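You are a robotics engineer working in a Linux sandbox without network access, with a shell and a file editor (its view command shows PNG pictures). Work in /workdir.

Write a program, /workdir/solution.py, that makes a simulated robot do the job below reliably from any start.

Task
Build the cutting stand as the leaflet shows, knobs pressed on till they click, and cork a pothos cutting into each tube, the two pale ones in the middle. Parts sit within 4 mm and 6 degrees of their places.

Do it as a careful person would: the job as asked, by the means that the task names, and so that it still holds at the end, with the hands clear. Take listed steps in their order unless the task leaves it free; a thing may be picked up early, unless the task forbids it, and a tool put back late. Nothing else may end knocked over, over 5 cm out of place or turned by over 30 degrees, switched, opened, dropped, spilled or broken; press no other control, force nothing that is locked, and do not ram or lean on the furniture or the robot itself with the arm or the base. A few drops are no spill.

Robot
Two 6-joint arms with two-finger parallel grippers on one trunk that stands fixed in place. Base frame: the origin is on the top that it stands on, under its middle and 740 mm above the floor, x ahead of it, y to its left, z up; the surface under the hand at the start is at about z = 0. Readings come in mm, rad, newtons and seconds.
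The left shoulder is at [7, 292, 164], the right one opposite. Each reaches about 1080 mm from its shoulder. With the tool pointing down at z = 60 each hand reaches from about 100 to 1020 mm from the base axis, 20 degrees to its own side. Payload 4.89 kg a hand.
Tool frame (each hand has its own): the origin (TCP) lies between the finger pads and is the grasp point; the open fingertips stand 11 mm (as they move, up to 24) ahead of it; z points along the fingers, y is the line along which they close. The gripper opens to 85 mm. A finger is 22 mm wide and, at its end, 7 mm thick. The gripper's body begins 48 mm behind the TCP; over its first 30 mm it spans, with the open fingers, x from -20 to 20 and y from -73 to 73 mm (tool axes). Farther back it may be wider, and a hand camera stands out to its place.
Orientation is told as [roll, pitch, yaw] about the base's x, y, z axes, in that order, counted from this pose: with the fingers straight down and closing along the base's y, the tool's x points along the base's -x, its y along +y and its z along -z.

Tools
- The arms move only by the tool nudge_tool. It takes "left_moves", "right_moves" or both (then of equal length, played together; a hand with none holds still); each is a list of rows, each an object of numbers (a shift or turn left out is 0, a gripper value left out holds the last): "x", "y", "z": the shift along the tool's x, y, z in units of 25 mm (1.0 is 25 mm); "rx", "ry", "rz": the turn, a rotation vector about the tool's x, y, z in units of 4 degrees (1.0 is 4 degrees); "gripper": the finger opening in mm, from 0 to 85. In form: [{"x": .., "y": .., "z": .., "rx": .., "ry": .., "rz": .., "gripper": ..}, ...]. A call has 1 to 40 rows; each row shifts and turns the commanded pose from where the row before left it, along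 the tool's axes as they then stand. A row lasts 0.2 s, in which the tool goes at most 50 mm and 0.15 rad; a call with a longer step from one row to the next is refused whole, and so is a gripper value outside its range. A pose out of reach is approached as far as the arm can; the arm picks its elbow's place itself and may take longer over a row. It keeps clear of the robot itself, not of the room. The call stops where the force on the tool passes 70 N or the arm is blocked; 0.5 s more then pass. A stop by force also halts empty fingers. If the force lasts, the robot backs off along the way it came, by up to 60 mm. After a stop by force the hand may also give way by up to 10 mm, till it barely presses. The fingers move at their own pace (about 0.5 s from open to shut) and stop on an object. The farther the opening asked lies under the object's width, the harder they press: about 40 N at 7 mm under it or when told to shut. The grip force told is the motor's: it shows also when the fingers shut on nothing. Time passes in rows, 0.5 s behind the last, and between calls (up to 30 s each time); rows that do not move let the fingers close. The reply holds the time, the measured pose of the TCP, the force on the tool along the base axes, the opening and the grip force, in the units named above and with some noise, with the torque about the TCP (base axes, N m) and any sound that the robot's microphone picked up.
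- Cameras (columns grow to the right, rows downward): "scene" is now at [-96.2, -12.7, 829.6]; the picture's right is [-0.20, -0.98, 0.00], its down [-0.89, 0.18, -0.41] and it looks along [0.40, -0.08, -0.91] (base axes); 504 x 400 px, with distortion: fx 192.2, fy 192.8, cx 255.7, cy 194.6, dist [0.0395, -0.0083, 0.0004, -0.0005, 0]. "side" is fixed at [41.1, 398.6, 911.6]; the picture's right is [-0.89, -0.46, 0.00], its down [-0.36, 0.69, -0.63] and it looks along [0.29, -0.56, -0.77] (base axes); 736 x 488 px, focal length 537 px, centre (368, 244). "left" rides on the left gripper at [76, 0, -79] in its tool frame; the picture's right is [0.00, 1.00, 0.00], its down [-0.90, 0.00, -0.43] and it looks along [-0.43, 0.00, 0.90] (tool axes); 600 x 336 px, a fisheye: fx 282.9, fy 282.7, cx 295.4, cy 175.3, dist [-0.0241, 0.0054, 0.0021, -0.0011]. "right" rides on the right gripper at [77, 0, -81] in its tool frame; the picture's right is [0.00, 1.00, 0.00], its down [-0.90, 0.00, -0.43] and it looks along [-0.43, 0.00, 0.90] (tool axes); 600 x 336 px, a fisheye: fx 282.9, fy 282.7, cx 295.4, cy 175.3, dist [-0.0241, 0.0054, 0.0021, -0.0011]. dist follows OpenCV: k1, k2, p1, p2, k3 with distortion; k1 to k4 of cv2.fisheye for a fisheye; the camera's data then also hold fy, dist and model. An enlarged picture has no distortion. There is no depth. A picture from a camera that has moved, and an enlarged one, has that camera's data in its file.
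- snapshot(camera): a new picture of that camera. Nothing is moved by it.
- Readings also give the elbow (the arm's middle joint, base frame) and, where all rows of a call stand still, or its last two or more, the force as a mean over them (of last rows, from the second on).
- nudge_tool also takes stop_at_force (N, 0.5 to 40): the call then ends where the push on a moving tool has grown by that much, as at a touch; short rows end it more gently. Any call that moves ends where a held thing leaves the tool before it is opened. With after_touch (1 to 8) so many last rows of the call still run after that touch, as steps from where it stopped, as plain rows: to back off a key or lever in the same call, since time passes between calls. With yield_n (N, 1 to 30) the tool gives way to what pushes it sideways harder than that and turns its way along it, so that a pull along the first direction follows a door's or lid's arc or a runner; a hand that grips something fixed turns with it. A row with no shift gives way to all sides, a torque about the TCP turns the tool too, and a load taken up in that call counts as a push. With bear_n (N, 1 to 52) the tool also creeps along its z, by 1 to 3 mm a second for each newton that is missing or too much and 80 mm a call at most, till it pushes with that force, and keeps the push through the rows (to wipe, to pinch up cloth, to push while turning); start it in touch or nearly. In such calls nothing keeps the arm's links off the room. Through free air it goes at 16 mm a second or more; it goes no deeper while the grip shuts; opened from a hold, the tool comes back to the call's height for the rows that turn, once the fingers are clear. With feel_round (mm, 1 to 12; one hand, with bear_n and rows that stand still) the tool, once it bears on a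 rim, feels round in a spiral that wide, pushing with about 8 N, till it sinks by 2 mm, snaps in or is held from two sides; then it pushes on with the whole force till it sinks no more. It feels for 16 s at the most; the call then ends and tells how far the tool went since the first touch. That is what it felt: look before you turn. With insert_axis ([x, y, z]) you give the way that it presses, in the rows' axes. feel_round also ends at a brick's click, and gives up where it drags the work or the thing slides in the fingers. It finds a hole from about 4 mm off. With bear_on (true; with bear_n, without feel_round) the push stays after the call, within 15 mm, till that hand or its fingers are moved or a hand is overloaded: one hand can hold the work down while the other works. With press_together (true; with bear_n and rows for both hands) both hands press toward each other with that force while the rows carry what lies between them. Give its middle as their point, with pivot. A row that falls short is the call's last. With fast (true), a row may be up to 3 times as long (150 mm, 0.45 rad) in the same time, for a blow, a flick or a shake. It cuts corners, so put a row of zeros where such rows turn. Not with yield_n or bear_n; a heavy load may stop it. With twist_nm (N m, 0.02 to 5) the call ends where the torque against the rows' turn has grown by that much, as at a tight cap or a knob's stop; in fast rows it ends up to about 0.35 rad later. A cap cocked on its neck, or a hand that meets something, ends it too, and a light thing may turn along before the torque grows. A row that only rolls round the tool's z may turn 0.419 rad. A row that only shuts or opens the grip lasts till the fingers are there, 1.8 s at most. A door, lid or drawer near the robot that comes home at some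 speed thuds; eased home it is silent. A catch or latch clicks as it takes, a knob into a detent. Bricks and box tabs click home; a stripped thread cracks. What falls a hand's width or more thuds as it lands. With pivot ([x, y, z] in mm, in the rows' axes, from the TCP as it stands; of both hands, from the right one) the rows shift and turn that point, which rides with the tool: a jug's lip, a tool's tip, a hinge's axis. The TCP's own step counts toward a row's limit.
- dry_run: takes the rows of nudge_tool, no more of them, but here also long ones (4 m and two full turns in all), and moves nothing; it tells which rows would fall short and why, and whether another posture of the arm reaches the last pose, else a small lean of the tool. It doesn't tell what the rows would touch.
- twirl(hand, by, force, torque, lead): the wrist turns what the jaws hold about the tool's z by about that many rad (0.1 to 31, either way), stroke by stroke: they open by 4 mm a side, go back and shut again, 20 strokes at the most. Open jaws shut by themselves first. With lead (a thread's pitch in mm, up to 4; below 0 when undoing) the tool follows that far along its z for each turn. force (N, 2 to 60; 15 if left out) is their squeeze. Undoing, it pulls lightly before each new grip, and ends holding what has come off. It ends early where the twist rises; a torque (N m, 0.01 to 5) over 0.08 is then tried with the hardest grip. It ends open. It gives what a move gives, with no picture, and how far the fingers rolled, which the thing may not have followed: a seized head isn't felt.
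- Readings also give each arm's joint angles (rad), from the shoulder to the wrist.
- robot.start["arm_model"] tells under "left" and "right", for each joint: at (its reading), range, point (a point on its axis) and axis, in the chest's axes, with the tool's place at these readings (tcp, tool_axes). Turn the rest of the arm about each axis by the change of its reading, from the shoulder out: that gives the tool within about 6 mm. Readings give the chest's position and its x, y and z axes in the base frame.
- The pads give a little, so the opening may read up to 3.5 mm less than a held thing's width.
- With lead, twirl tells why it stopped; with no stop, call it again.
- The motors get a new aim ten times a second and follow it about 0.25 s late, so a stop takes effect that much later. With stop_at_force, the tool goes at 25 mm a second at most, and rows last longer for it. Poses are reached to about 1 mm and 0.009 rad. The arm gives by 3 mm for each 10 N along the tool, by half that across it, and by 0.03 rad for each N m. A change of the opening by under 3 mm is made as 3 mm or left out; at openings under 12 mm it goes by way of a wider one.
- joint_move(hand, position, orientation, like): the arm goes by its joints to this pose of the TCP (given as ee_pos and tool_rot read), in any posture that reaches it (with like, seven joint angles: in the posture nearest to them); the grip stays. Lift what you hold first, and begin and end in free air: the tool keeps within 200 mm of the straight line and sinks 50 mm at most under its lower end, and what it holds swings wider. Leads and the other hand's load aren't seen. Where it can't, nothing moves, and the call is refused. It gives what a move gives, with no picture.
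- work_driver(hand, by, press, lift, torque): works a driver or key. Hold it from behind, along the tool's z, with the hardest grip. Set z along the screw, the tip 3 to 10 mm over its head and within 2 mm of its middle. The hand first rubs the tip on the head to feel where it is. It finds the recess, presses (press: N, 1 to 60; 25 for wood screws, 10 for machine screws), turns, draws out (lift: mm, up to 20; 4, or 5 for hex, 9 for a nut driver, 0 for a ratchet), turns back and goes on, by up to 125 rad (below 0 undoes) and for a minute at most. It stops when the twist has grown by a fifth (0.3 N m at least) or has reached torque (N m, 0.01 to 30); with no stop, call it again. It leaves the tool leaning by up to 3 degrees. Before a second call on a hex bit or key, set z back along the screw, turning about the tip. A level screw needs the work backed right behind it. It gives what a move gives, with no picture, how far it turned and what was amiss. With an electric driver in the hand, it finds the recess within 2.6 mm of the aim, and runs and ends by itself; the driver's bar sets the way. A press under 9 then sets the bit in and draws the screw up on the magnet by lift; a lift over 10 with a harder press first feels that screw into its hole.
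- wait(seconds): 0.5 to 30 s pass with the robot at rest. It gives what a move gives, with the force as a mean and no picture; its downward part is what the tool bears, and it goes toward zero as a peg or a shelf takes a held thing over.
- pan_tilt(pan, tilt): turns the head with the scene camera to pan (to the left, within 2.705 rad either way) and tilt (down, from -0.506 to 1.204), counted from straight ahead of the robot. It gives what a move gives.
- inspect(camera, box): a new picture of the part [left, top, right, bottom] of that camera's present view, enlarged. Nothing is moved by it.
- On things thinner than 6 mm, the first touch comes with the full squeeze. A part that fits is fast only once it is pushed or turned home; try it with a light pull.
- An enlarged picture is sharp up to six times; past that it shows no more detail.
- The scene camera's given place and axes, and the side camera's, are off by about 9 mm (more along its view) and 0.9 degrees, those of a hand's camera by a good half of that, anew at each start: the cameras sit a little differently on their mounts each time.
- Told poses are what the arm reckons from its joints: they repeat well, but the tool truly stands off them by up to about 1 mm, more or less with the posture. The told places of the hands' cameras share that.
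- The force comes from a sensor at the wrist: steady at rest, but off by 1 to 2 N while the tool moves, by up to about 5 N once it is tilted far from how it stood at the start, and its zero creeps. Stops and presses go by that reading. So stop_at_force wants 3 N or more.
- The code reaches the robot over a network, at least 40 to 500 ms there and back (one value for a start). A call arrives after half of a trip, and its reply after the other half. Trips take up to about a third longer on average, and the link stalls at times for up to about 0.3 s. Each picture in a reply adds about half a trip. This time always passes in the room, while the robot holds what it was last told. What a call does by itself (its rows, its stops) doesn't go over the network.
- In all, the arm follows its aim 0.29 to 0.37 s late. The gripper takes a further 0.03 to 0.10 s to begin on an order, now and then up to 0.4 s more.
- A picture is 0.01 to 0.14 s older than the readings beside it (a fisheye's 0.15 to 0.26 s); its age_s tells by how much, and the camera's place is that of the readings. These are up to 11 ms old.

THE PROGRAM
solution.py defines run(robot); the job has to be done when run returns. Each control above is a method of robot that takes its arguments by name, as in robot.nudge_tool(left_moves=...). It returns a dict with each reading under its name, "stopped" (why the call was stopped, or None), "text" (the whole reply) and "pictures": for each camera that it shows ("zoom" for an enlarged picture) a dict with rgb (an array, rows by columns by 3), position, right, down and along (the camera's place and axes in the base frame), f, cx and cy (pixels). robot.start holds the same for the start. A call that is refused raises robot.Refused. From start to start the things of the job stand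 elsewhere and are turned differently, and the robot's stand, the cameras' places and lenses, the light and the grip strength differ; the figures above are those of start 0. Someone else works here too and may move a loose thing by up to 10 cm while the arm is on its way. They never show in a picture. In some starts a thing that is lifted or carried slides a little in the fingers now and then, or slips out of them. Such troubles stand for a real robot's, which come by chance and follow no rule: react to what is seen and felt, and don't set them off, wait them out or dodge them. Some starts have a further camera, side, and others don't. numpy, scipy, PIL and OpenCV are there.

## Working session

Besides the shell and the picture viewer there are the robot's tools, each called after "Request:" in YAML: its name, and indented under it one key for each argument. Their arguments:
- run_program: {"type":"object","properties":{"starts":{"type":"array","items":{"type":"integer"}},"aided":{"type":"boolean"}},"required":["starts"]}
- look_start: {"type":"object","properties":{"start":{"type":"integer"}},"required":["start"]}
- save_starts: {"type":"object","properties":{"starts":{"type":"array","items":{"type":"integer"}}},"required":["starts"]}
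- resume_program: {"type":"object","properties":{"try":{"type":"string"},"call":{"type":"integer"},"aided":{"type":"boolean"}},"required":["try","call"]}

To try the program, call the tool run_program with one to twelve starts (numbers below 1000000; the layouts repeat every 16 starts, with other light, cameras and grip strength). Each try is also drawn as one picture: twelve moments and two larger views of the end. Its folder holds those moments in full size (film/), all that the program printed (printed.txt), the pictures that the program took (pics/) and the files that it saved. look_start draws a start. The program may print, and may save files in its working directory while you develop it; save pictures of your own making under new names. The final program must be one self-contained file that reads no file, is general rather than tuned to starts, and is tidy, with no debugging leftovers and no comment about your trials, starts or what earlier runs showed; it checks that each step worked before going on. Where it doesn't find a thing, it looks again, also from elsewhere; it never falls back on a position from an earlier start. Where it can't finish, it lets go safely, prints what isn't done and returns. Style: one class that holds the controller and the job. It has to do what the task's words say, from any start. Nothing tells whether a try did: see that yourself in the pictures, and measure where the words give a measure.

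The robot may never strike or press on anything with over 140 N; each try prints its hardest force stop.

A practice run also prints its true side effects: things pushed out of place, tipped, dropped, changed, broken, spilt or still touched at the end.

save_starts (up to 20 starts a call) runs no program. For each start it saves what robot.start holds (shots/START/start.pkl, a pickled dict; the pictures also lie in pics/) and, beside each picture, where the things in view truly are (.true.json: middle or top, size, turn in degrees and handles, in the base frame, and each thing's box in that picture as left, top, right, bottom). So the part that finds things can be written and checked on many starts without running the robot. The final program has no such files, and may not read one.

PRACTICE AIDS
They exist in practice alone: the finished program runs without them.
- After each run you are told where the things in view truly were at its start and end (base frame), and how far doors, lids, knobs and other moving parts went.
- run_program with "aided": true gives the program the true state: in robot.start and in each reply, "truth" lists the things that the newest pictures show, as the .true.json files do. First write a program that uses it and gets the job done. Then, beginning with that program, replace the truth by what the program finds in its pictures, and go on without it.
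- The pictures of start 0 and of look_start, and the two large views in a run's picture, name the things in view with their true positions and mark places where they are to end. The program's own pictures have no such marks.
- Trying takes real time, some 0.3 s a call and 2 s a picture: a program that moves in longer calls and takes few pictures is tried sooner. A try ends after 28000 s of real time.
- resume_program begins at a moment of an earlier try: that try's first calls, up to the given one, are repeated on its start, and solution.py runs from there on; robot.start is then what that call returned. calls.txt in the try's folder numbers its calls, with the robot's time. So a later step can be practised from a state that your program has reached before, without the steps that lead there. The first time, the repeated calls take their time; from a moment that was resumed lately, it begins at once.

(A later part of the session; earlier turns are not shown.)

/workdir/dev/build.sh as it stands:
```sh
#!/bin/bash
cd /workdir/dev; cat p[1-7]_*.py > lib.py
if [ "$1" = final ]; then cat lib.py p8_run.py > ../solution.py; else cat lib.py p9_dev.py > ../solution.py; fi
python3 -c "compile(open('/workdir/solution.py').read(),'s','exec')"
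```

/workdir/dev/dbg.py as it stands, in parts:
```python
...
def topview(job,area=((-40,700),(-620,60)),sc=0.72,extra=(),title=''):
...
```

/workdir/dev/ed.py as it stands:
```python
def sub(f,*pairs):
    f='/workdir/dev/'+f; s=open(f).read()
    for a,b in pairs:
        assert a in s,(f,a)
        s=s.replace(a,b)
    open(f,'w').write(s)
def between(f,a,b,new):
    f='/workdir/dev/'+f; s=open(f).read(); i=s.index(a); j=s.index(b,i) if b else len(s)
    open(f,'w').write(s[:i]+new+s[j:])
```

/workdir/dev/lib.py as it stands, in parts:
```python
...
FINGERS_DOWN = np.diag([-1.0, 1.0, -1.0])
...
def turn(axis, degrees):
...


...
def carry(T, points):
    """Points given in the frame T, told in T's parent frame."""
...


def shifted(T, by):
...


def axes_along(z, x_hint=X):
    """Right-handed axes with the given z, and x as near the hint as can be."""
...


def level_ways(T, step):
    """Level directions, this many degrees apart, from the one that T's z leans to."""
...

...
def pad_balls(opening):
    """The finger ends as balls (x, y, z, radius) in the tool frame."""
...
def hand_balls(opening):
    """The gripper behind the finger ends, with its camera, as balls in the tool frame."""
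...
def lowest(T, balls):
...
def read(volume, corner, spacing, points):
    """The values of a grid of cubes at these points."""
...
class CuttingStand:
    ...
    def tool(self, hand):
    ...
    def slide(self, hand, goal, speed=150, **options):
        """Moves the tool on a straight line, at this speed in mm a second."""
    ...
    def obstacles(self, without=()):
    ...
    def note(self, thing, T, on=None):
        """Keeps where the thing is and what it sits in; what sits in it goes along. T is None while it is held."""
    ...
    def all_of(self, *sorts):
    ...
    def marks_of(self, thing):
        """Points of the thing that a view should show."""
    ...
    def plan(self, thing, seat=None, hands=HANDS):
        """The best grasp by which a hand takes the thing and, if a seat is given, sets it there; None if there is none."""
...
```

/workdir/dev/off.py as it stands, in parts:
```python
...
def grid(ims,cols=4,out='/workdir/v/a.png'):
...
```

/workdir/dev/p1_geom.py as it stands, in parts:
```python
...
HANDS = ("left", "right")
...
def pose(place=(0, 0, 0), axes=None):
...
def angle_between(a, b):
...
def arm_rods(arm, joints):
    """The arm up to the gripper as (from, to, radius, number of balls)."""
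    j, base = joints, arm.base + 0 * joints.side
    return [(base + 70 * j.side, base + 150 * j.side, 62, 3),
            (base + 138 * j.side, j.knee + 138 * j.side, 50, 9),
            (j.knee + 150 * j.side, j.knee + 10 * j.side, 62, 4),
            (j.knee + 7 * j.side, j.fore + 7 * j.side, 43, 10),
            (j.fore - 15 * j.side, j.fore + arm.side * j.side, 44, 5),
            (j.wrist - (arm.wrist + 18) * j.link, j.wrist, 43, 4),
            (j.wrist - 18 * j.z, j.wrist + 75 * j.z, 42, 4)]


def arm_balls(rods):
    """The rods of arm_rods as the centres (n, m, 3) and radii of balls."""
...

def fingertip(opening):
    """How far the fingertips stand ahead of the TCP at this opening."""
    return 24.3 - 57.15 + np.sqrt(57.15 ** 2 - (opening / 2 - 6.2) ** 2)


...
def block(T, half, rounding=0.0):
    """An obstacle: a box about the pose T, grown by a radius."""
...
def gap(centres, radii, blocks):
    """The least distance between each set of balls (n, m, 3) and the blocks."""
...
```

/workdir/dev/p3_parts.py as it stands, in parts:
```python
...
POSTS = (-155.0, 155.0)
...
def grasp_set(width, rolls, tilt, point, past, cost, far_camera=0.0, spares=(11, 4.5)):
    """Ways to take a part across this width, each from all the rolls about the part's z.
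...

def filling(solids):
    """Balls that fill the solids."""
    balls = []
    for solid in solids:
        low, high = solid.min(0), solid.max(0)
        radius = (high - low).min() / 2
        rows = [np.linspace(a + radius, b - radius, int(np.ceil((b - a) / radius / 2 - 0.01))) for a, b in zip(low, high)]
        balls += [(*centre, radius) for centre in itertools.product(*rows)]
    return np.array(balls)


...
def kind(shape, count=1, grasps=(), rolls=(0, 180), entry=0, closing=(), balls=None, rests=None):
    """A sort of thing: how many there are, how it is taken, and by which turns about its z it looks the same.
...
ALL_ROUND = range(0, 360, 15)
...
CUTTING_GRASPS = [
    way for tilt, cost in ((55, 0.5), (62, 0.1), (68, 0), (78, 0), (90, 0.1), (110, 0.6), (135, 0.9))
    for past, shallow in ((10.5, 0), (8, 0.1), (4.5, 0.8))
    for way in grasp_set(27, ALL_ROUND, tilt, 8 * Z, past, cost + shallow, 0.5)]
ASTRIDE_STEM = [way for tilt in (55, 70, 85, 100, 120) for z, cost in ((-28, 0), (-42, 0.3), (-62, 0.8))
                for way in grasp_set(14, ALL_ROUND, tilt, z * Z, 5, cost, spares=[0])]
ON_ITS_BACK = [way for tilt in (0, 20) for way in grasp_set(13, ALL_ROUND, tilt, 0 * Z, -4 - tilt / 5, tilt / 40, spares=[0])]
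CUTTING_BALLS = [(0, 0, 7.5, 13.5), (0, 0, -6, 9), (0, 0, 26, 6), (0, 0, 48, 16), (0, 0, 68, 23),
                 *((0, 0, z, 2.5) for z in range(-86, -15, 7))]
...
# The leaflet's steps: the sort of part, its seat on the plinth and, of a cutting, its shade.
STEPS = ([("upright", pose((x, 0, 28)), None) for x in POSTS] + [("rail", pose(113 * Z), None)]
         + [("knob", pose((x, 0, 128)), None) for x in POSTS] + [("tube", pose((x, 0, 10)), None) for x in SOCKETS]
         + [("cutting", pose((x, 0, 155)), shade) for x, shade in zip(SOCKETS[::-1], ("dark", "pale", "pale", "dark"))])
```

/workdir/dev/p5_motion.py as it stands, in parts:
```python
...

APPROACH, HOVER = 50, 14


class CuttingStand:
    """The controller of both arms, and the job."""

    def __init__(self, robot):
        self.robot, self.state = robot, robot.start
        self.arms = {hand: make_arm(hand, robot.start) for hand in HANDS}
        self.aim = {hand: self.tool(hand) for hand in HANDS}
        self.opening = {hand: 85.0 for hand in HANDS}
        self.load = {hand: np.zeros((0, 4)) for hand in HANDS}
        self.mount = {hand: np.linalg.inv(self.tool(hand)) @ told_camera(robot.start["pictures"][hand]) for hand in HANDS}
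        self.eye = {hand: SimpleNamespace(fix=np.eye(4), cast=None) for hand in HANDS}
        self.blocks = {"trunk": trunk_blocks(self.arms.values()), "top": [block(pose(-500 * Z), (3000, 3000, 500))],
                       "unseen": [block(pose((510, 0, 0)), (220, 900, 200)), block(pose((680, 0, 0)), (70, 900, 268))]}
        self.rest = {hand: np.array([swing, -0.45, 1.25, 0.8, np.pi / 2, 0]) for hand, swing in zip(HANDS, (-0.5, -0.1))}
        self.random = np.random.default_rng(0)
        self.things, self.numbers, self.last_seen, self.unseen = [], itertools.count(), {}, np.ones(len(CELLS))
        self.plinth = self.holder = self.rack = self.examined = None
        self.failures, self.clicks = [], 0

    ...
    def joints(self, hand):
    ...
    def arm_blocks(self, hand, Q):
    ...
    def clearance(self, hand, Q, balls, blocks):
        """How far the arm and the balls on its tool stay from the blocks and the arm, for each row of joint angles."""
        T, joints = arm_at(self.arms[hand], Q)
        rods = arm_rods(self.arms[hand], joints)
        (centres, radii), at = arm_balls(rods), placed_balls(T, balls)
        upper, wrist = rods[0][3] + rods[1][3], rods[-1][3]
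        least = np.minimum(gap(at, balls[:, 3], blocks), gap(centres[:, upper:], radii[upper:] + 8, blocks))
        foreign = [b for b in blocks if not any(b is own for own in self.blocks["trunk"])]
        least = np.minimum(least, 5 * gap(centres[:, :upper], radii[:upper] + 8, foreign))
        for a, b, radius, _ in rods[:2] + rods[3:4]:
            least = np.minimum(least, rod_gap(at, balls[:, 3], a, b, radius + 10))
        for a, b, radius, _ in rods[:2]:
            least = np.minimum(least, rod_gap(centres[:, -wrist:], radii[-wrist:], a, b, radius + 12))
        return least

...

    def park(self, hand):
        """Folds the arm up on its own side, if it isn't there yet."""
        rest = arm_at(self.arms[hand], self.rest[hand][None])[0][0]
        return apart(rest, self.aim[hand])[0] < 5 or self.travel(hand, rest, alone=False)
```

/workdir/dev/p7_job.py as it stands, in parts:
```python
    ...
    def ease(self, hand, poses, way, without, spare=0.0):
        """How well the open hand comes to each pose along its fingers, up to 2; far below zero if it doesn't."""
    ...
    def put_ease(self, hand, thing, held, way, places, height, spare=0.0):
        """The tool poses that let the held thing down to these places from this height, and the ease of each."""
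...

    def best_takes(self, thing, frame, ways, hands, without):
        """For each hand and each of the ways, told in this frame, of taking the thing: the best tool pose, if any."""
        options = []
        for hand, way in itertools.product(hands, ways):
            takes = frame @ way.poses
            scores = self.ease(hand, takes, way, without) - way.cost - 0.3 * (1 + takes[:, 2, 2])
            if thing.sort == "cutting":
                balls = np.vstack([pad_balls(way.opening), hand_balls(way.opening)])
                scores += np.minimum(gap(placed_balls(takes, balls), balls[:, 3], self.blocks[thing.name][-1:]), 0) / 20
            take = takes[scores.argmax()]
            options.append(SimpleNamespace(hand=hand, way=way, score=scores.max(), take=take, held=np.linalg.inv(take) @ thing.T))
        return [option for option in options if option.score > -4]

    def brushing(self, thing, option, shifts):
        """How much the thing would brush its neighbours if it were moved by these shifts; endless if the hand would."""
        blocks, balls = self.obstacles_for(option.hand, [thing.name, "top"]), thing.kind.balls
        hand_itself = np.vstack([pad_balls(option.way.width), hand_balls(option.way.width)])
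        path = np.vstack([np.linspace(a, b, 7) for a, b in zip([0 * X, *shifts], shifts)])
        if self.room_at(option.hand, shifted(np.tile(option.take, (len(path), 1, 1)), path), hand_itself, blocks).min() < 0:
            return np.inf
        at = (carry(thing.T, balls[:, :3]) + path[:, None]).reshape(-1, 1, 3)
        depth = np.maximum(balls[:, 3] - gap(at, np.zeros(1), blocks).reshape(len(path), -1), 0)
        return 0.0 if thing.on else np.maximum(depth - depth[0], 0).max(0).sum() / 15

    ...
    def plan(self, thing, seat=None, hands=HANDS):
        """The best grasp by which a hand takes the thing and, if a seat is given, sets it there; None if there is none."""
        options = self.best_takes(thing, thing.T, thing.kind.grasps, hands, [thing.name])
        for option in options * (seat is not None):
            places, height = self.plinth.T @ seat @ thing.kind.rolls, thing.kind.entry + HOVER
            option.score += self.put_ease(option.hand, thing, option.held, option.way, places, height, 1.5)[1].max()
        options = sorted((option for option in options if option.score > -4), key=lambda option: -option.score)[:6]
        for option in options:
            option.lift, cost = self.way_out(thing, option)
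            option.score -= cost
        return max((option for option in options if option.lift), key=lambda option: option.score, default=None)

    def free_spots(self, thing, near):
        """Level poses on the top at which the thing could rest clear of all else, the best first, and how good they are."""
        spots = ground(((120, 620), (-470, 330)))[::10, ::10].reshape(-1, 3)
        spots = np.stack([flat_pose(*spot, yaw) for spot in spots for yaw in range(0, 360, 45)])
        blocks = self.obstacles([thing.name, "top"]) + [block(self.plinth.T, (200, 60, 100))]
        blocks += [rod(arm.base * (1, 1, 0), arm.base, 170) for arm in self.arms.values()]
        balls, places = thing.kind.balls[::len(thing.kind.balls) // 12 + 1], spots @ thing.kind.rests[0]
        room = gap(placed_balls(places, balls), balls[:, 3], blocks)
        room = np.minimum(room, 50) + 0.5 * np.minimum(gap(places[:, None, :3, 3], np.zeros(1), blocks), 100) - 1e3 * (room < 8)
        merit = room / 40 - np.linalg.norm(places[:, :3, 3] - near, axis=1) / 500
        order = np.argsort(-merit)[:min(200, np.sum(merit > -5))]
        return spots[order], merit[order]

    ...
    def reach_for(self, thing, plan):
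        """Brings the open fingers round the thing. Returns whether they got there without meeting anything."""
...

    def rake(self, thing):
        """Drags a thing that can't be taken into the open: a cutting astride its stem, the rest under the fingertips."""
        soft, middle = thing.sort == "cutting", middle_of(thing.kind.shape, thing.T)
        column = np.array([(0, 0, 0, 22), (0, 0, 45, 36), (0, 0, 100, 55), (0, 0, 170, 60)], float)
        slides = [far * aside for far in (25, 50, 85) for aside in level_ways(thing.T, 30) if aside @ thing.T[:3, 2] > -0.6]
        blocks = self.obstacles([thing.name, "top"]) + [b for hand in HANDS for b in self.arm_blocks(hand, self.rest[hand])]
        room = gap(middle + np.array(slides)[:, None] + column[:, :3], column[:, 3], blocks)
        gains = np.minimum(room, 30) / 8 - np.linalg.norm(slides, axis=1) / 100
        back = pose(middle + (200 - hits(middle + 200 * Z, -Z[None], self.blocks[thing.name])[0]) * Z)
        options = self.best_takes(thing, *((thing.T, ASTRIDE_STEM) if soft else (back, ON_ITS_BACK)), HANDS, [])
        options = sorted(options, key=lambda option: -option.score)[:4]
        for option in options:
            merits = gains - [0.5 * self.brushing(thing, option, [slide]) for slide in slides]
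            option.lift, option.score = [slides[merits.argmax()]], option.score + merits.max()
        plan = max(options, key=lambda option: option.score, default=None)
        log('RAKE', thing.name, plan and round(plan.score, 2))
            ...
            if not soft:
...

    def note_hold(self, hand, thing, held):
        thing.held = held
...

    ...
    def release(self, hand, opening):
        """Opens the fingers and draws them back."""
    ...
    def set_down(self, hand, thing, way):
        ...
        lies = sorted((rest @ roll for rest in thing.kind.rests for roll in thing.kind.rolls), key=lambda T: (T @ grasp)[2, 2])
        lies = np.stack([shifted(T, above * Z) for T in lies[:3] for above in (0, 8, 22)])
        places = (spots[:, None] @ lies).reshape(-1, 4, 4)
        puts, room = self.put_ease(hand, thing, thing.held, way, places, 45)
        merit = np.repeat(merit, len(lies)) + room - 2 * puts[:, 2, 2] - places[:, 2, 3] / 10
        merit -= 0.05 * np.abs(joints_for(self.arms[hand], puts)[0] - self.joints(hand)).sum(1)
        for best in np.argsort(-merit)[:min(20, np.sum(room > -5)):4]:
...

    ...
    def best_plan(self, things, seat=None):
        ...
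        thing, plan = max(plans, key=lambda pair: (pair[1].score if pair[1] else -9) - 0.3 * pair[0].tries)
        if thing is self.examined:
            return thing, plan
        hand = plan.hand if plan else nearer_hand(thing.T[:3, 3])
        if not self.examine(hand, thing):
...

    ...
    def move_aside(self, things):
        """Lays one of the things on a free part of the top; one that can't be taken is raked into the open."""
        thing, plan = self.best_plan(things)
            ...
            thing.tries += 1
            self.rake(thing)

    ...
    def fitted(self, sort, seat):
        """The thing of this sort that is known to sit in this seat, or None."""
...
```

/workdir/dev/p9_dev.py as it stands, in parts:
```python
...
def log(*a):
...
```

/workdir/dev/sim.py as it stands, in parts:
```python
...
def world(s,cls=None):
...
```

View /workdir/v/a.png

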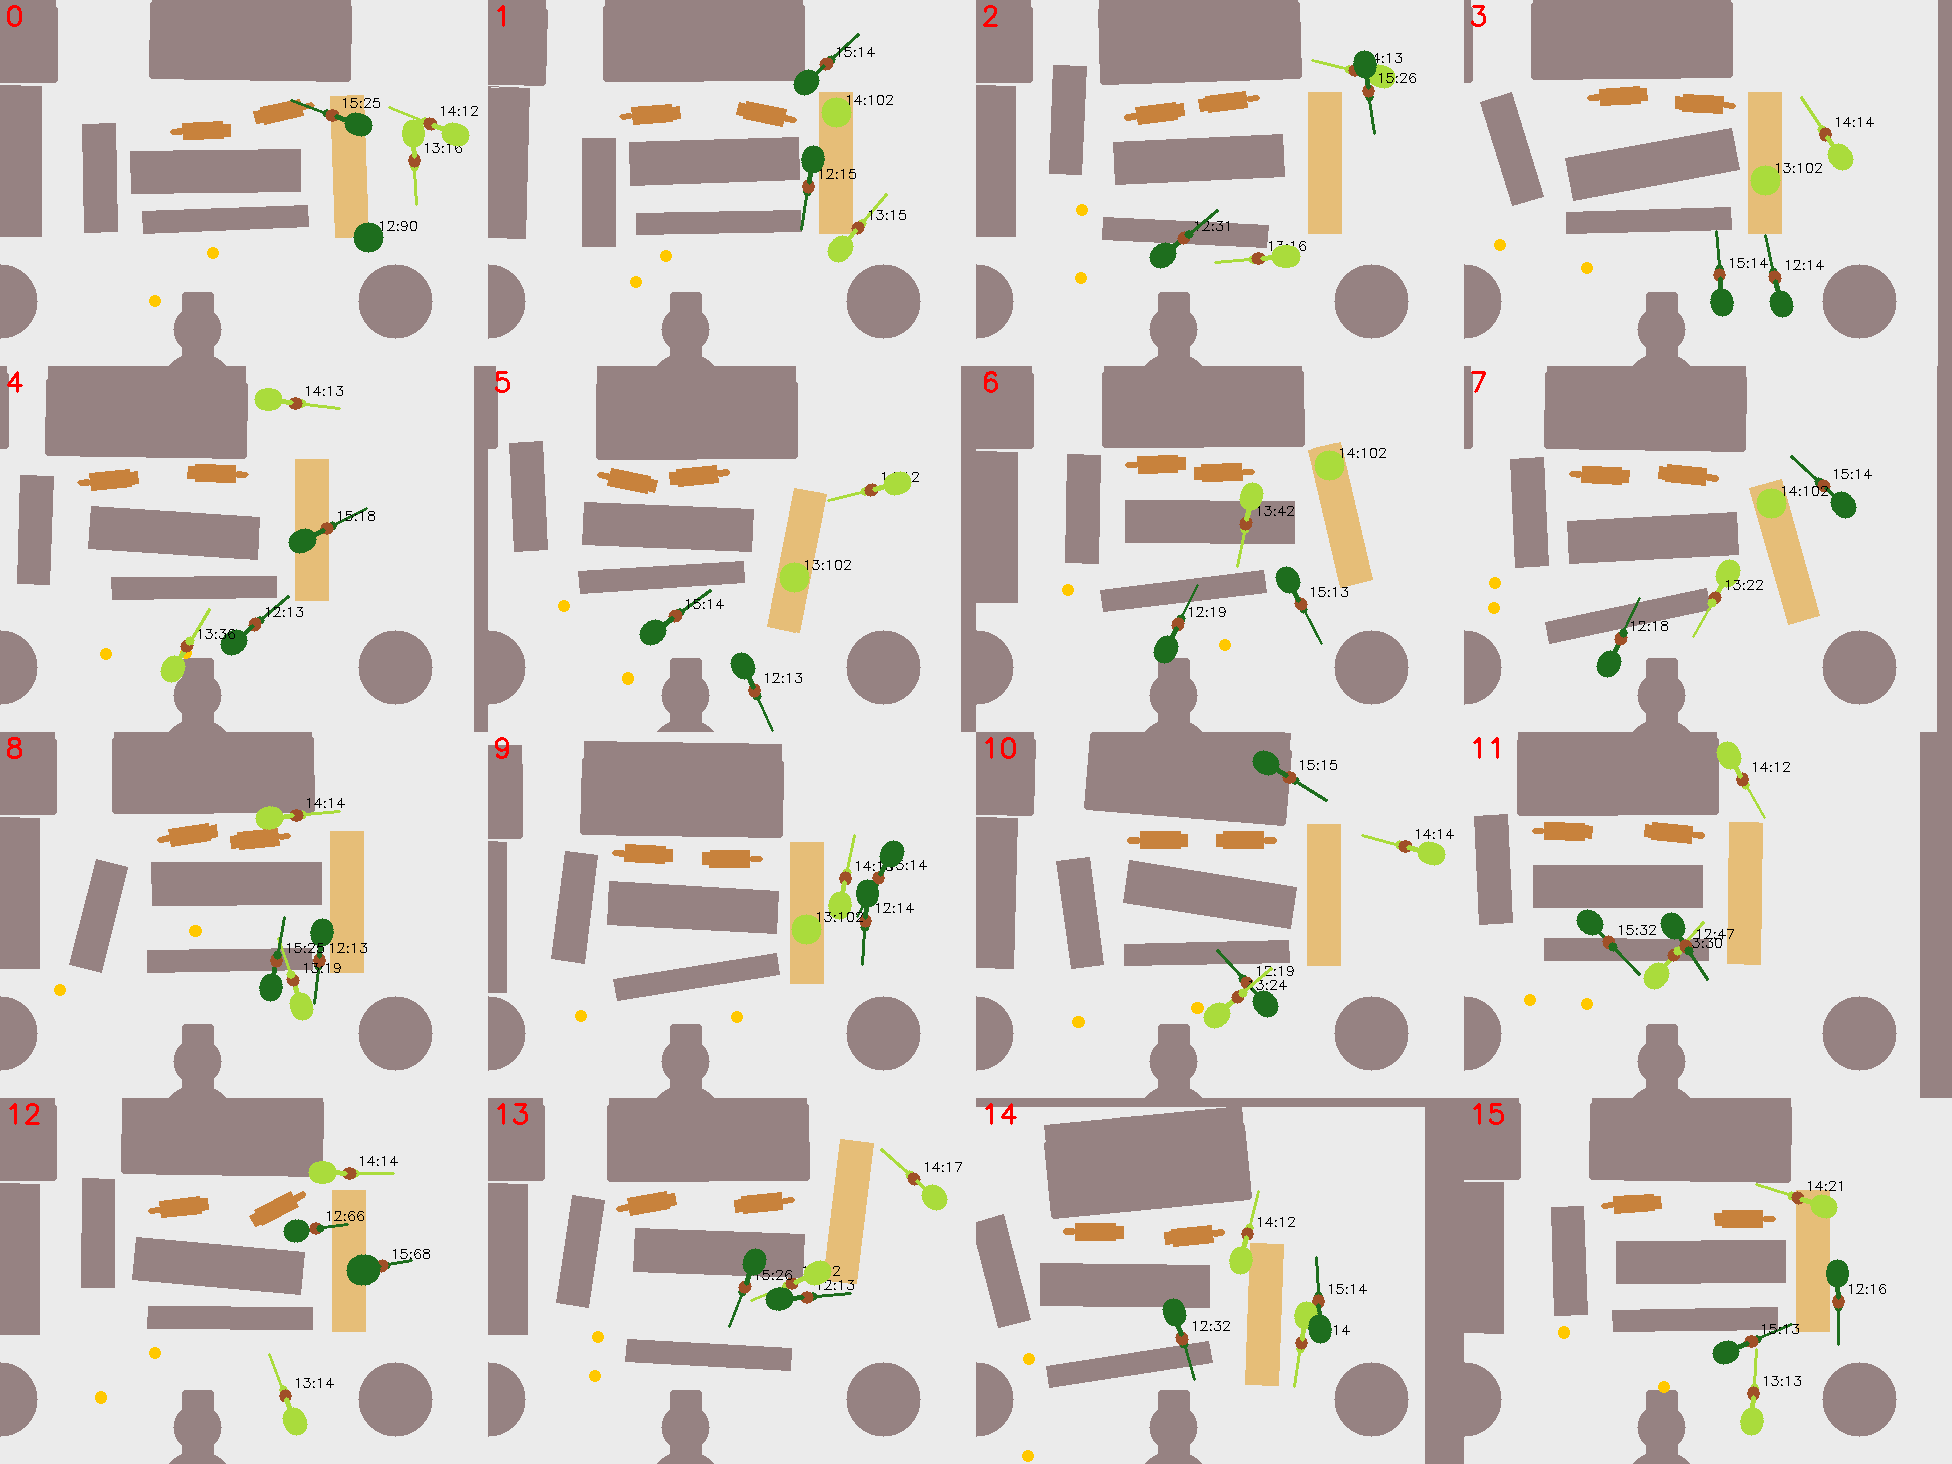

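```bash
cd /workdir && mkdir -p bak && cp -r dev bak/dev_ctx7_start 2>/dev/null; du -sh bak; cat > /tmp/e1.py <<'E'
exec(open('/workdir/dev/ed.py').read())
sub('p1_geom.py',
 ("[(base + 70 * j.side, base + 150 * j.side, 62, 3),","[(base + 70 * j.side, base + 155 * j.side, 62, 3),"),
 ('''def fingertip(opening):''','''def keel_balls(arm, joints):
    """The underside of the shoulder's housing, which sweeps low over the top, as arm_balls gives them."""
    side = joints.side
    downs = [49 * (np.sin(a) * np.cross(Z, side) - np.cos(a) * Z) for a in (-0.6, 0, 0.6)]
    return arm_balls([(arm.base + down + 120 * side, arm.base + down + 197 * side, 23, 4) for down in downs])


def fingertip(opening):'''))
sub('p5_motion.py',
 ('''        least = np.minimum(least, 5 * gap(centres[:, :upper], radii[:upper] + 8, foreign))
''','''        for shoulder in ((centres[:, :upper], radii[:upper] + 8), keel_balls(self.arms[hand], joints)):
            least = np.minimum(least, 5 * gap(*shoulder, foreign))
'''),
 ('''        self.rest = {hand: np.array([swing, -0.45, 1.25, 0.8, np.pi / 2, 0]) for hand, swing in zip(HANDS, (-0.5, -0.1))}
''','''        self.rest = dict(FOLDED)
'''),
 ('''APPROACH, HOVER = 50, 14
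''','''APPROACH, HOVER = 50, 14

# An arm at rest is folded on its own side, or swung inward where its shoulder's housing would be in the way.
FOLDED = {hand: np.array([swing, -0.45, 1.25, 0.8, np.pi / 2, 0]) for hand, swing in zip(HANDS, (-0.5, -0.1))}
SWUNG_IN = np.array([1.1, -0.1, 1.0, 2.1, np.pi / 2, 0])
'''),
 ('''    def park(self, hand):
        """Folds the arm up on its own side, if it isn't there yet."""
''','''    def rest_clear_of(self, place):
        """Chooses the postures of rest that leave room at this place."""
        for hand in HANDS:
            self.rest[hand] = SWUNG_IN if gap(place[None, None], np.zeros(1), self.arm_blocks(hand, FOLDED[hand])[:1]) < 90 else FOLDED[hand]

    def park(self, hand):
        """Takes the arm to its posture of rest, if it isn't there yet."""
'''))
sub('p3_parts.py',
 ('''    way for tilt, cost in ((55, 0.5), (62, 0.1), (68, 0), (78, 0), (90, 0.1), (110, 0.6), (135, 0.9))
    for past, shallow in ((10.5, 0), (8, 0.1), (4.5, 0.8))
    for way in grasp_set(27, ALL_ROUND, tilt, 8 * Z, past, cost + shallow, 0.5)]
''','''    way for tilt, cost in ((55, 0.5), (62, 0.1), (68, 0), (78, 0), (90, 0.1), (105, 0.6), (120, 0.7), (135, 0.8), (150, 0.9))
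    for past, shallow in ((10.5, 0), (8, 0.1), (4.5, 0.8))
    for way in grasp_set(27, ALL_ROUND, tilt, 8 * Z, past, cost + shallow, 0.5)]
# Where a cork's head rests on a board, the fingers take it higher up.
CUTTING_GRASPS += [way for tilt, height, past, cost in ((90, 12.7, 9, 0.5), (80, 14, 8, 0.7), (68, 14.5, 6.5, 0.9))
                   for way in grasp_set(27, ALL_ROUND, tilt, height * Z, past, cost, 0.3)]
'''),
 ('''STEPS = ([("upright", pose((x, 0, 28)), None) for x in POSTS]''','''STEPS = ([("upright", pose((x, 0, 28)), None) for x in POSTS[::-1]]'''))
E
python3 /tmp/e1.py && dev/build.sh && cat > /tmp/t.py <<'E'
exec(open('/workdir/dev/dbg.py').read())
LOG=open('/dev/null','w')
for s in range(16):
    job=world(s); out=[]
    for t in job.all_of('cutting'):
        t0=time.time(); job.rest_clear_of(t.T[:3,3]); p=job.plan(t)
        job.blocks['stand']=[block(job.plinth.T@pose(70*Z),(175,23,70))]; rail=job.all_of('rail')[0]; keep={k:job.blocks.pop(k) for k in [x.name for x in job.all_of('rail','upright','knob')]}
        q=job.plan(t); del job.blocks['stand']; job.blocks.update(keep)
        f=lambda p:'%s%.1f t%d'%(p.hand[0],p.score,angle_between(p.held[:3,2],-Z)) if p else '--'
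        out.append('%s%s %s / %s'%(t.name.split()[1],'*' if job.rest['right'] is SWUNG_IN else '',f(p),f(q)))
    print(s,' | '.join('%-26s'%o for o in out),'%.1fs'%(time.time()-t0),flush=True)
E
python3 /tmp/t.py
```

```text
572K	bak
0 12 -- / --                 | 13 r1.6 t77 / r1.6 t77     | 14 -- / --                 | 15 r-1.4 t104 / r-1.7 t134 4.1s
1 12 -- / --                 | 13 -- / --                 | 14 l-0.1 t67 / r-0.2 t67   | 15 r1.3 t104 / r1.3 t104   2.3s
2 12 r1.5 t89 / r2.0 t77     | 13 r1.1 t89 / r1.9 t89     | 14 -- / --                 | 15 r0.1 t55 / r0.1 t55     3.0s
3 12 -- / --                 | 13 l-0.1 t67 / r-0.5 t67   | 14 r2.0 t77 / r2.0 t77     | 15 r1.6 t89 / r1.6 t89     4.5s
4 12 l2.0 t77 / l2.0 t77     | 13 r0.4 t149 / r0.5 t149   | 14 r1.9 t89 / r1.9 t89     | 15 r-1.7 t104 / r-1.7 t104 3.9s
5 12 r1.4 t55 / r1.4 t55     | 13 r-0.1 t67 / r-0.2 t67   | 14 l1.0 t89 / l1.0 t89     | 15 r2.0 t77 / r2.0 t77     4.2s
6 12 r1.7 t89 / l1.7 t89     | 13 l1.9 t77 / --           | 14 l-0.2 t67 / r-0.2 t67   | 15 r1.9 t67 / r1.9 t67     2.5s
7 12 r0.2 t104 / l1.9 t89    | 13 l1.5 t77 / l2.0 t77     | 14 l-0.1 t67 / l-0.4 t67   | 15 r2.0 t77 / r2.0 t77     4.4s
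8 12 -- / --                 | 13 -- / --                 | 14 -- / --                 | 15 -- / l1.7 t77           3.8s
9 12 l0.3 t89 / l0.3 t89     | 13 r-0.1 t67 / r-0.6 t67   | 14 r-1.6 t134 / r-1.6 t134 | 15 r0.7 t77 / r0.7 t77     5.1s
10 12 -- / --                 | 13 r1.9 t77 / r1.9 t77     | 14 r2.0 t77 / r2.0 t77     | 15 r-1.6 t119 / r-1.6 t119 2.6s
11 12 r-0.1 t89 / l-1.1 t134  | 13 r0.4 t67 / r1.3 t67     | 14 r0.6 t89 / r0.6 t89     | 15 l1.9 t77 / l2.0 t77     6.8s
12 12 l1.8 t89 / l1.8 t89     | 13 r1.9 t89 / r1.9 t89     | 14 -- / --                 | 15 r2.0 t67 / r2.0 t67     5.2s
13 12 l0.1 t67 / r0.1 t67     | 13 -- / --                 | 14 r2.0 t77 / r2.0 t77     | 15 l1.6 t67 / l1.1 t89     5.5s
14 12 l2.0 t77 / l2.0 t77     | 13 -- / --                 | 14 l-0.1 t89 / l-0.1 t89   | 15 -- / --                 2.0s
15 12 -- / --                 | 13 r1.3 t104 / r1.3 t104   | 14 -- / --                 | 15 -- / r1.2 t77           1.8s
```

```bash
cd /workdir && cat > /tmp/e2.py <<'E'
exec(open('/workdir/dev/ed.py').read())
between('p3_parts.py','ASTRIDE_STEM = [','CUTTING_BALLS = ','')
sub('p3_parts.py',
 ('''def filling(solids):''','''def pushes(opening):
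    """The way in which nearly shut fingers come down behind the origin, to push it along x; each pose has its cost."""
    slants, poses, costs = [(0, 0), *itertools.product((20, 38, 55), range(0, 360, 90))], [], []
    for (lean, heading), yaw, back, under in itertools.product(slants, range(0, 360, 90), (16, 22, 29, 38, 52), (8.5, 3)):
        T = pose(-back * X, turn(Z, heading) @ turn(Y, lean) @ turn(Z, yaw) @ FINGERS_DOWN) @ pose(-fingertip(opening) * Z)
        poses.append(shifted(T, -(under + lowest(T[None], pad_balls(opening))) * Z))
        costs.append(back / 50 + 0.3 * (under < 5))
    return SimpleNamespace(poses=np.stack(poses), cost=np.array(costs), width=opening, opening=opening)


def filling(solids):'''),
 ('CUTTING_BALLS = ','PUSHES = pushes(3)\nCUTTING_BALLS = '))
sub('p7_job.py',
 ('''    def best_takes(self''','''    def seat_ease(self, hand, thing, way, seat):
        """How well the hand, holding the thing in this way, sets it into the seat."""
        places, height = self.plinth.T @ seat @ thing.kind.rolls, thing.kind.entry + HOVER
        return self.put_ease(hand, thing, np.linalg.inv(way.poses[0]), way, places, height, 1.5)[1].max()

    def outlook(self, thing, places):
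        """How well the thing could later be taken from each of these places, by a grasp that serves to seat it."""
        seats = [seat for sort, seat, shade in STEPS if (sort, shade) == (thing.sort, thing.shade)]
        seat, best = min(seats, key=lambda seat: self.fitted(thing.sort, seat) is not None), np.full(len(places), -4.0)
        rest, self.rest = self.rest, dict(FOLDED)
        self.blocks["stand"] = [block(self.plinth.T @ pose(70 * Z), (175, 23, 70))] * (thing.sort == "cutting")
        for hand in HANDS:
            ways = [(self.seat_ease(hand, thing, way, seat) - way.cost, way) for way in thing.kind.grasps if way.cost < 1.25]
            for score, way in sorted(ways, key=lambda pair: -pair[0])[:4]:
                takes = places[:, None] @ way.poses
                steepest = takes[np.arange(len(places)), takes[:, :, 2, 2].argmin(1)]
                best = np.maximum(best, score + self.ease(hand, steepest, way, [thing.name]))
        self.rest, self.blocks["stand"] = rest, []
        return best

    def best_takes(self'''),
 ('''            if thing.sort == "cutting":
                balls = np.vstack([pad_balls(way.opening), hand_balls(way.opening)])
''','''            if thing.sort == "cutting" and without:
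                balls = np.vstack([pad_balls(way.opening), hand_balls(way.opening)])
'''),
 ('''        options = self.best_takes(thing, thing.T, thing.kind.grasps, hands, [thing.name])
        for option in options * (seat is not None):
            places, height = self.plinth.T @ seat @ thing.kind.rolls, thing.kind.entry + HOVER
            option.score += self.put_ease(option.hand, thing, option.held, option.way, places, height, 1.5)[1].max()
''','''        self.rest_clear_of(thing.T[:3, 3])
        options = self.best_takes(thing, thing.T, thing.kind.grasps, hands, [thing.name])
        for option in options * (seat is not None):
            option.score += self.seat_ease(option.hand, thing, option.way, seat)
'''),
 ('''    def free_spots(self''','''    def plan_push(self, thing):
        """The best push by shut fingers that takes the thing toward the open; None if there is none."""
        self.rest_clear_of(thing.T[:3, 3])
        ways, fars = np.array(level_ways(thing.T, 30)), np.array([25, 50, 80, 115])
        places = shifted(np.tile(thing.T, (len(ways), len(fars), 1, 1)), ways[:, None] * fars[:, None])
        aims = carry(thing.T, np.outer((8, 25, -22), Z)) if thing.sort == "cutting" else self.marks_of(thing)[[2, 1, 3]]
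        column = np.array([(0, 0, 0, 22), (0, 0, 45, 36), (0, 0, 100, 55), (0, 0, 170, 60)], float)
        blocks = self.obstacles([thing.name, "top"]) + [b for hand in HANDS for b in self.arm_blocks(hand, FOLDED[hand])]
        room = gap((aims[0] + places[..., None, :3, 3] - thing.T[:3, 3] + column[:, :3]).reshape(-1, 4, 3), column[:, 3], blocks)
        gains = (np.minimum(room, 30) / 12 + self.outlook(thing, places.reshape(-1, 4, 4)) / 3).reshape(len(ways), -1) - fars / 100
        best = SimpleNamespace(score=-9, hand=None)
        for k, (n, aim) in itertools.product(np.argsort(-gains.max(1)), enumerate(aims)):
            frame, hope = pose(aim, axes_along(Z, ways[k])), gains[k].max() + 1.4 - 0.3 * (n > 0)
            for option in self.best_takes(thing, frame, [PUSHES], HANDS, []) if hope > best.score else ():
                before = (aim - carry(option.take, fingertip(PUSHES.width) * Z)) @ ways[k] - 20
                merits = gains[k] - [0.5 * self.brushing(thing, option, [far * ways[k]], before * ways[k]) for far in fars]
                option.score += merits.max() - 0.3 * (n > 0)
                option.lift = [before * ways[k], fars[merits.argmax()] * ways[k]]
                best = max(best, option, key=lambda option: option.score)
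        return best if best.hand else None

    def free_spots(self'''),
 ('''    def brushing(self, thing, option, shifts):
        """How much the thing would brush its neighbours if it were moved by these shifts; endless if the hand would."""
''','''    def brushing(self, thing, option, shifts, before=0 * X):
        """How much the thing would brush its neighbours if it were moved by these shifts; endless if the hand would.

        The hand makes a shift of its own before.
        """
'''),
 ('''shifted(np.tile(option.take, (len(path), 1, 1)), path), hand_itself''','''shifted(np.tile(option.take, (len(path), 1, 1)), path + before), hand_itself'''),
 ('''        order = np.argsort(-merit)[:min(200, np.sum(merit > -5))]''','''        order = np.argsort(-merit)[:min(400, np.sum(merit > -5))]'''),
 ('''        lies = np.stack([shifted(T, above * Z) for T in lies[:3] for above in (0, 8, 22)])
        places = (spots[:, None] @ lies).reshape(-1, 4, 4)
        puts, room = self.put_ease(hand, thing, thing.held, way, places, 45)
        merit = np.repeat(merit, len(lies)) + room - 2 * puts[:, 2, 2] - places[:, 2, 3] / 10
''','''        places = (spots[:, None] @ np.stack(lies[:3])).reshape(-1, 4, 4)
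        merit = np.tile(np.repeat(merit, len(places) // len(spots)) + self.outlook(thing, places), 3)
        places = np.concatenate([shifted(places, above * Z) for above in (0, 8, 22)])
        puts, room = self.put_ease(hand, thing, thing.held, way, places, 45)
        merit += room - 2 * puts[:, 2, 2] - places[:, 2, 3] / 10 - 99 * (room < -5)
'''),
 ('''        if thing is self.examined:
            return thing, plan
''','''        self.rest_clear_of(thing.T[:3, 3])
        if thing is self.examined:
            return thing, plan
'''),
 ('is raked into the open','is pushed into the open'),('self.rake(thing)','self.push(thing)'))
between('p7_job.py','    def rake(self','    def note_hold','''    def push(self, thing):
        """Pushes a thing that can't be taken toward the open."""
        plan = self.plan_push(thing)
        log('RAKE', thing.name, plan and round(plan.score, 2), plan and np.round(plan.lift[1]))
        if plan and self.reach_for(thing, plan):
            self.slide(plan.hand, shifted(plan.take, sum(plan.lift)), 20, stop_at_force=4)
            self.note(thing, shifted(thing.T, ((self.tool(plan.hand) - plan.take)[:3, 3] - plan.lift[0]) * (1, 1, 0)))
            self.release(plan.hand, plan.way.opening)

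''')
E
python3 /tmp/e2.py && dev/build.sh && cat > /tmp/t.py <<'E'
exec(open('/workdir/dev/dbg.py').read())
LOG=open('/dev/null','w')
ims=[]
for s,n in ((0,12),(0,15),(1,12),(1,13),(3,12),(4,15),(8,12),(8,13),(8,14),(9,14),(10,15),(12,14),(14,13),(15,12),(15,14),(15,15)):
    job=world(s); t=[t for t in job.things if t.name==f'cutting {n}'][0]; o=[]
    for built in (0,1):
        if built:
            for (sort,seat,_),th in zip(STEPS,job.all_of('upright')+job.all_of('rail')+job.all_of('knob')+job.all_of('tube')): job.note(th,job.plinth.T@seat,job.plinth)
        t0=time.time(); p=job.plan_push(t)
        o.append('%s %.1f tip %s z %s by %s %.0fs'%(p.hand[0],p.score,np.round(carry(np.linalg.inv(t.T)@p.take,24*Z)),np.round(p.take[:3,2],1),np.round(p.lift[1][:2]),time.time()-t0) if p else '--')
        if not built:
            c=t.T[:3,3]; im=topview(job,((c[0]-170,c[0]+170),(c[1]-170,c[1]+170)),1.3,extra=[carry(p.take,24*Z)+k*sum(p.lift) for k in np.linspace(0,1,8)] if p else (),title=f'{s}:{n}'); ims.append(cv2.resize(im,(440,440)))
    print(s,n,' || '.join(o),flush=True)
grid(ims,4)
E
python3 /tmp/t.py
```

```text
0 12 r 1.2 tip [-20. -33.  26.] z [ 0.2 -0.8 -0.6] by [ 19. -78.] 4s || r 1.2 tip [-20. -33.  26.] z [ 0.2 -0.8 -0.6] by [ 19. -78.] 3s
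0 15 r -2.3 tip [ -5. -22. -22.] z [-0.1 -0.3 -0.9] by [-76.  26.] 8s || r -2.7 tip [ -5. -22. -22.] z [-0.1 -0.3 -0.9] by [-47.  16.] 8s
1 12 r -3.3 tip [  4.  26. -67.] z [ 0.2 -0.6 -0.8] by [23.  9.] 8s || r -3.4 tip [  2. -19. -25.] z [ 0.5 -0.4 -0.8] by [ 19. -16.] 9s
1 13 r -1.9 tip [ -4.  22. -22.] z [-0.5  0.4 -0.8] by [-16. -19.] 4s || r -1.9 tip [ -4.  22. -22.] z [-0.5  0.4 -0.8] by [-16. -19.] 4s
3 12 r -4.0 tip [  0. -33.  27.] z [-0.2 -0.6 -0.8] by [23. 77.] 5s || r -3.9 tip [  0. -33.  27.] z [-0.2 -0.6 -0.8] by [23. 77.] 5s
4 15 r -1.2 tip [ -5.  22. -23.] z [-0.2  0.3 -0.9] by [-103.  -52.] 5s || r -1.2 tip [ -5.  22. -23.] z [-0.2  0.3 -0.9] by [-103.  -52.] 5s
8 12 r -3.1 tip [  6.  19. -25.] z [ 0.2 -0.6 -0.8] by [23. 10.] 7s || r -0.8 tip [  5.  25. -36.] z [-0.4 -0.5 -0.8] by [30. 40.] 4s
8 13 r -4.0 tip [-6. 45. 51.] z [ 0.3 -0.2 -0.9] by [ 19. -16.] 8s || r -3.3 tip [-6. 45. 51.] z [ 0.3 -0.2 -0.9] by [ 19. -16.] 7s
8 14 l -3.0 tip [  4.  -0. -30.] z [ 0.3  0.  -0.9] by [-2. 25.] 9s || l -3.0 tip [  4.  -0. -30.] z [ 0.3  0.  -0.9] by [-2. 25.] 10s
9 14 r -1.7 tip [ -4. -26. -38.] z [ 0.  0. -1.] by [-19.  17.] 8s || r -1.7 tip [ -4. -26. -38.] z [ 0.  0. -1.] by [-19.  17.] 9s
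10 15 r -4.1 tip [  1. -33.  -3.] z [-0.3  0.5 -0.8] by [ 24. -44.] 7s || r -4.1 tip [  1. -33.  -3.] z [-0.3  0.5 -0.8] by [ 24. -44.] 8s
12 14 r -0.7 tip [ -2. -22. -22.] z [ 0.   0.6 -0.8] by [25. -1.] 6s || r -0.7 tip [ -2. -22. -22.] z [ 0.   0.6 -0.8] by [25. -1.] 6s
14 13 r -6.6 tip [ -0. -29.   8.] z [-0.3  0.1 -0.9] by [ -4. -25.] 7s || r -6.6 tip [ -0. -29.   8.] z [-0.3  0.1 -0.9] by [ -4. -25.] 7s
15 12 r -4.3 tip [  7.  -0. -43.] z [-0.3 -0.  -0.9] by [25.  0.] 8s || r -4.3 tip [  7.  -0. -43.] z [-0.3 -0.  -0.9] by [25.  0.] 8s
15 14 l -3.3 tip [ -0. -33.  -3.] z [ 0.4 -0.5 -0.8] by [-33.  37.] 9s || l -4.5 tip [ -0. -16. -22.] z [-0.1 -0.3 -0.9] by [-47.  16.] 10s
15 15 r 2.0 tip [ 10.  -0. -43.] z [ 0.2 -0.6 -0.8] by [-31.  74.] 3s || r 4.2 tip [  3. -33. -11.] z [ 0.3 -0.2 -0.9] by [30. 40.] 5s
```

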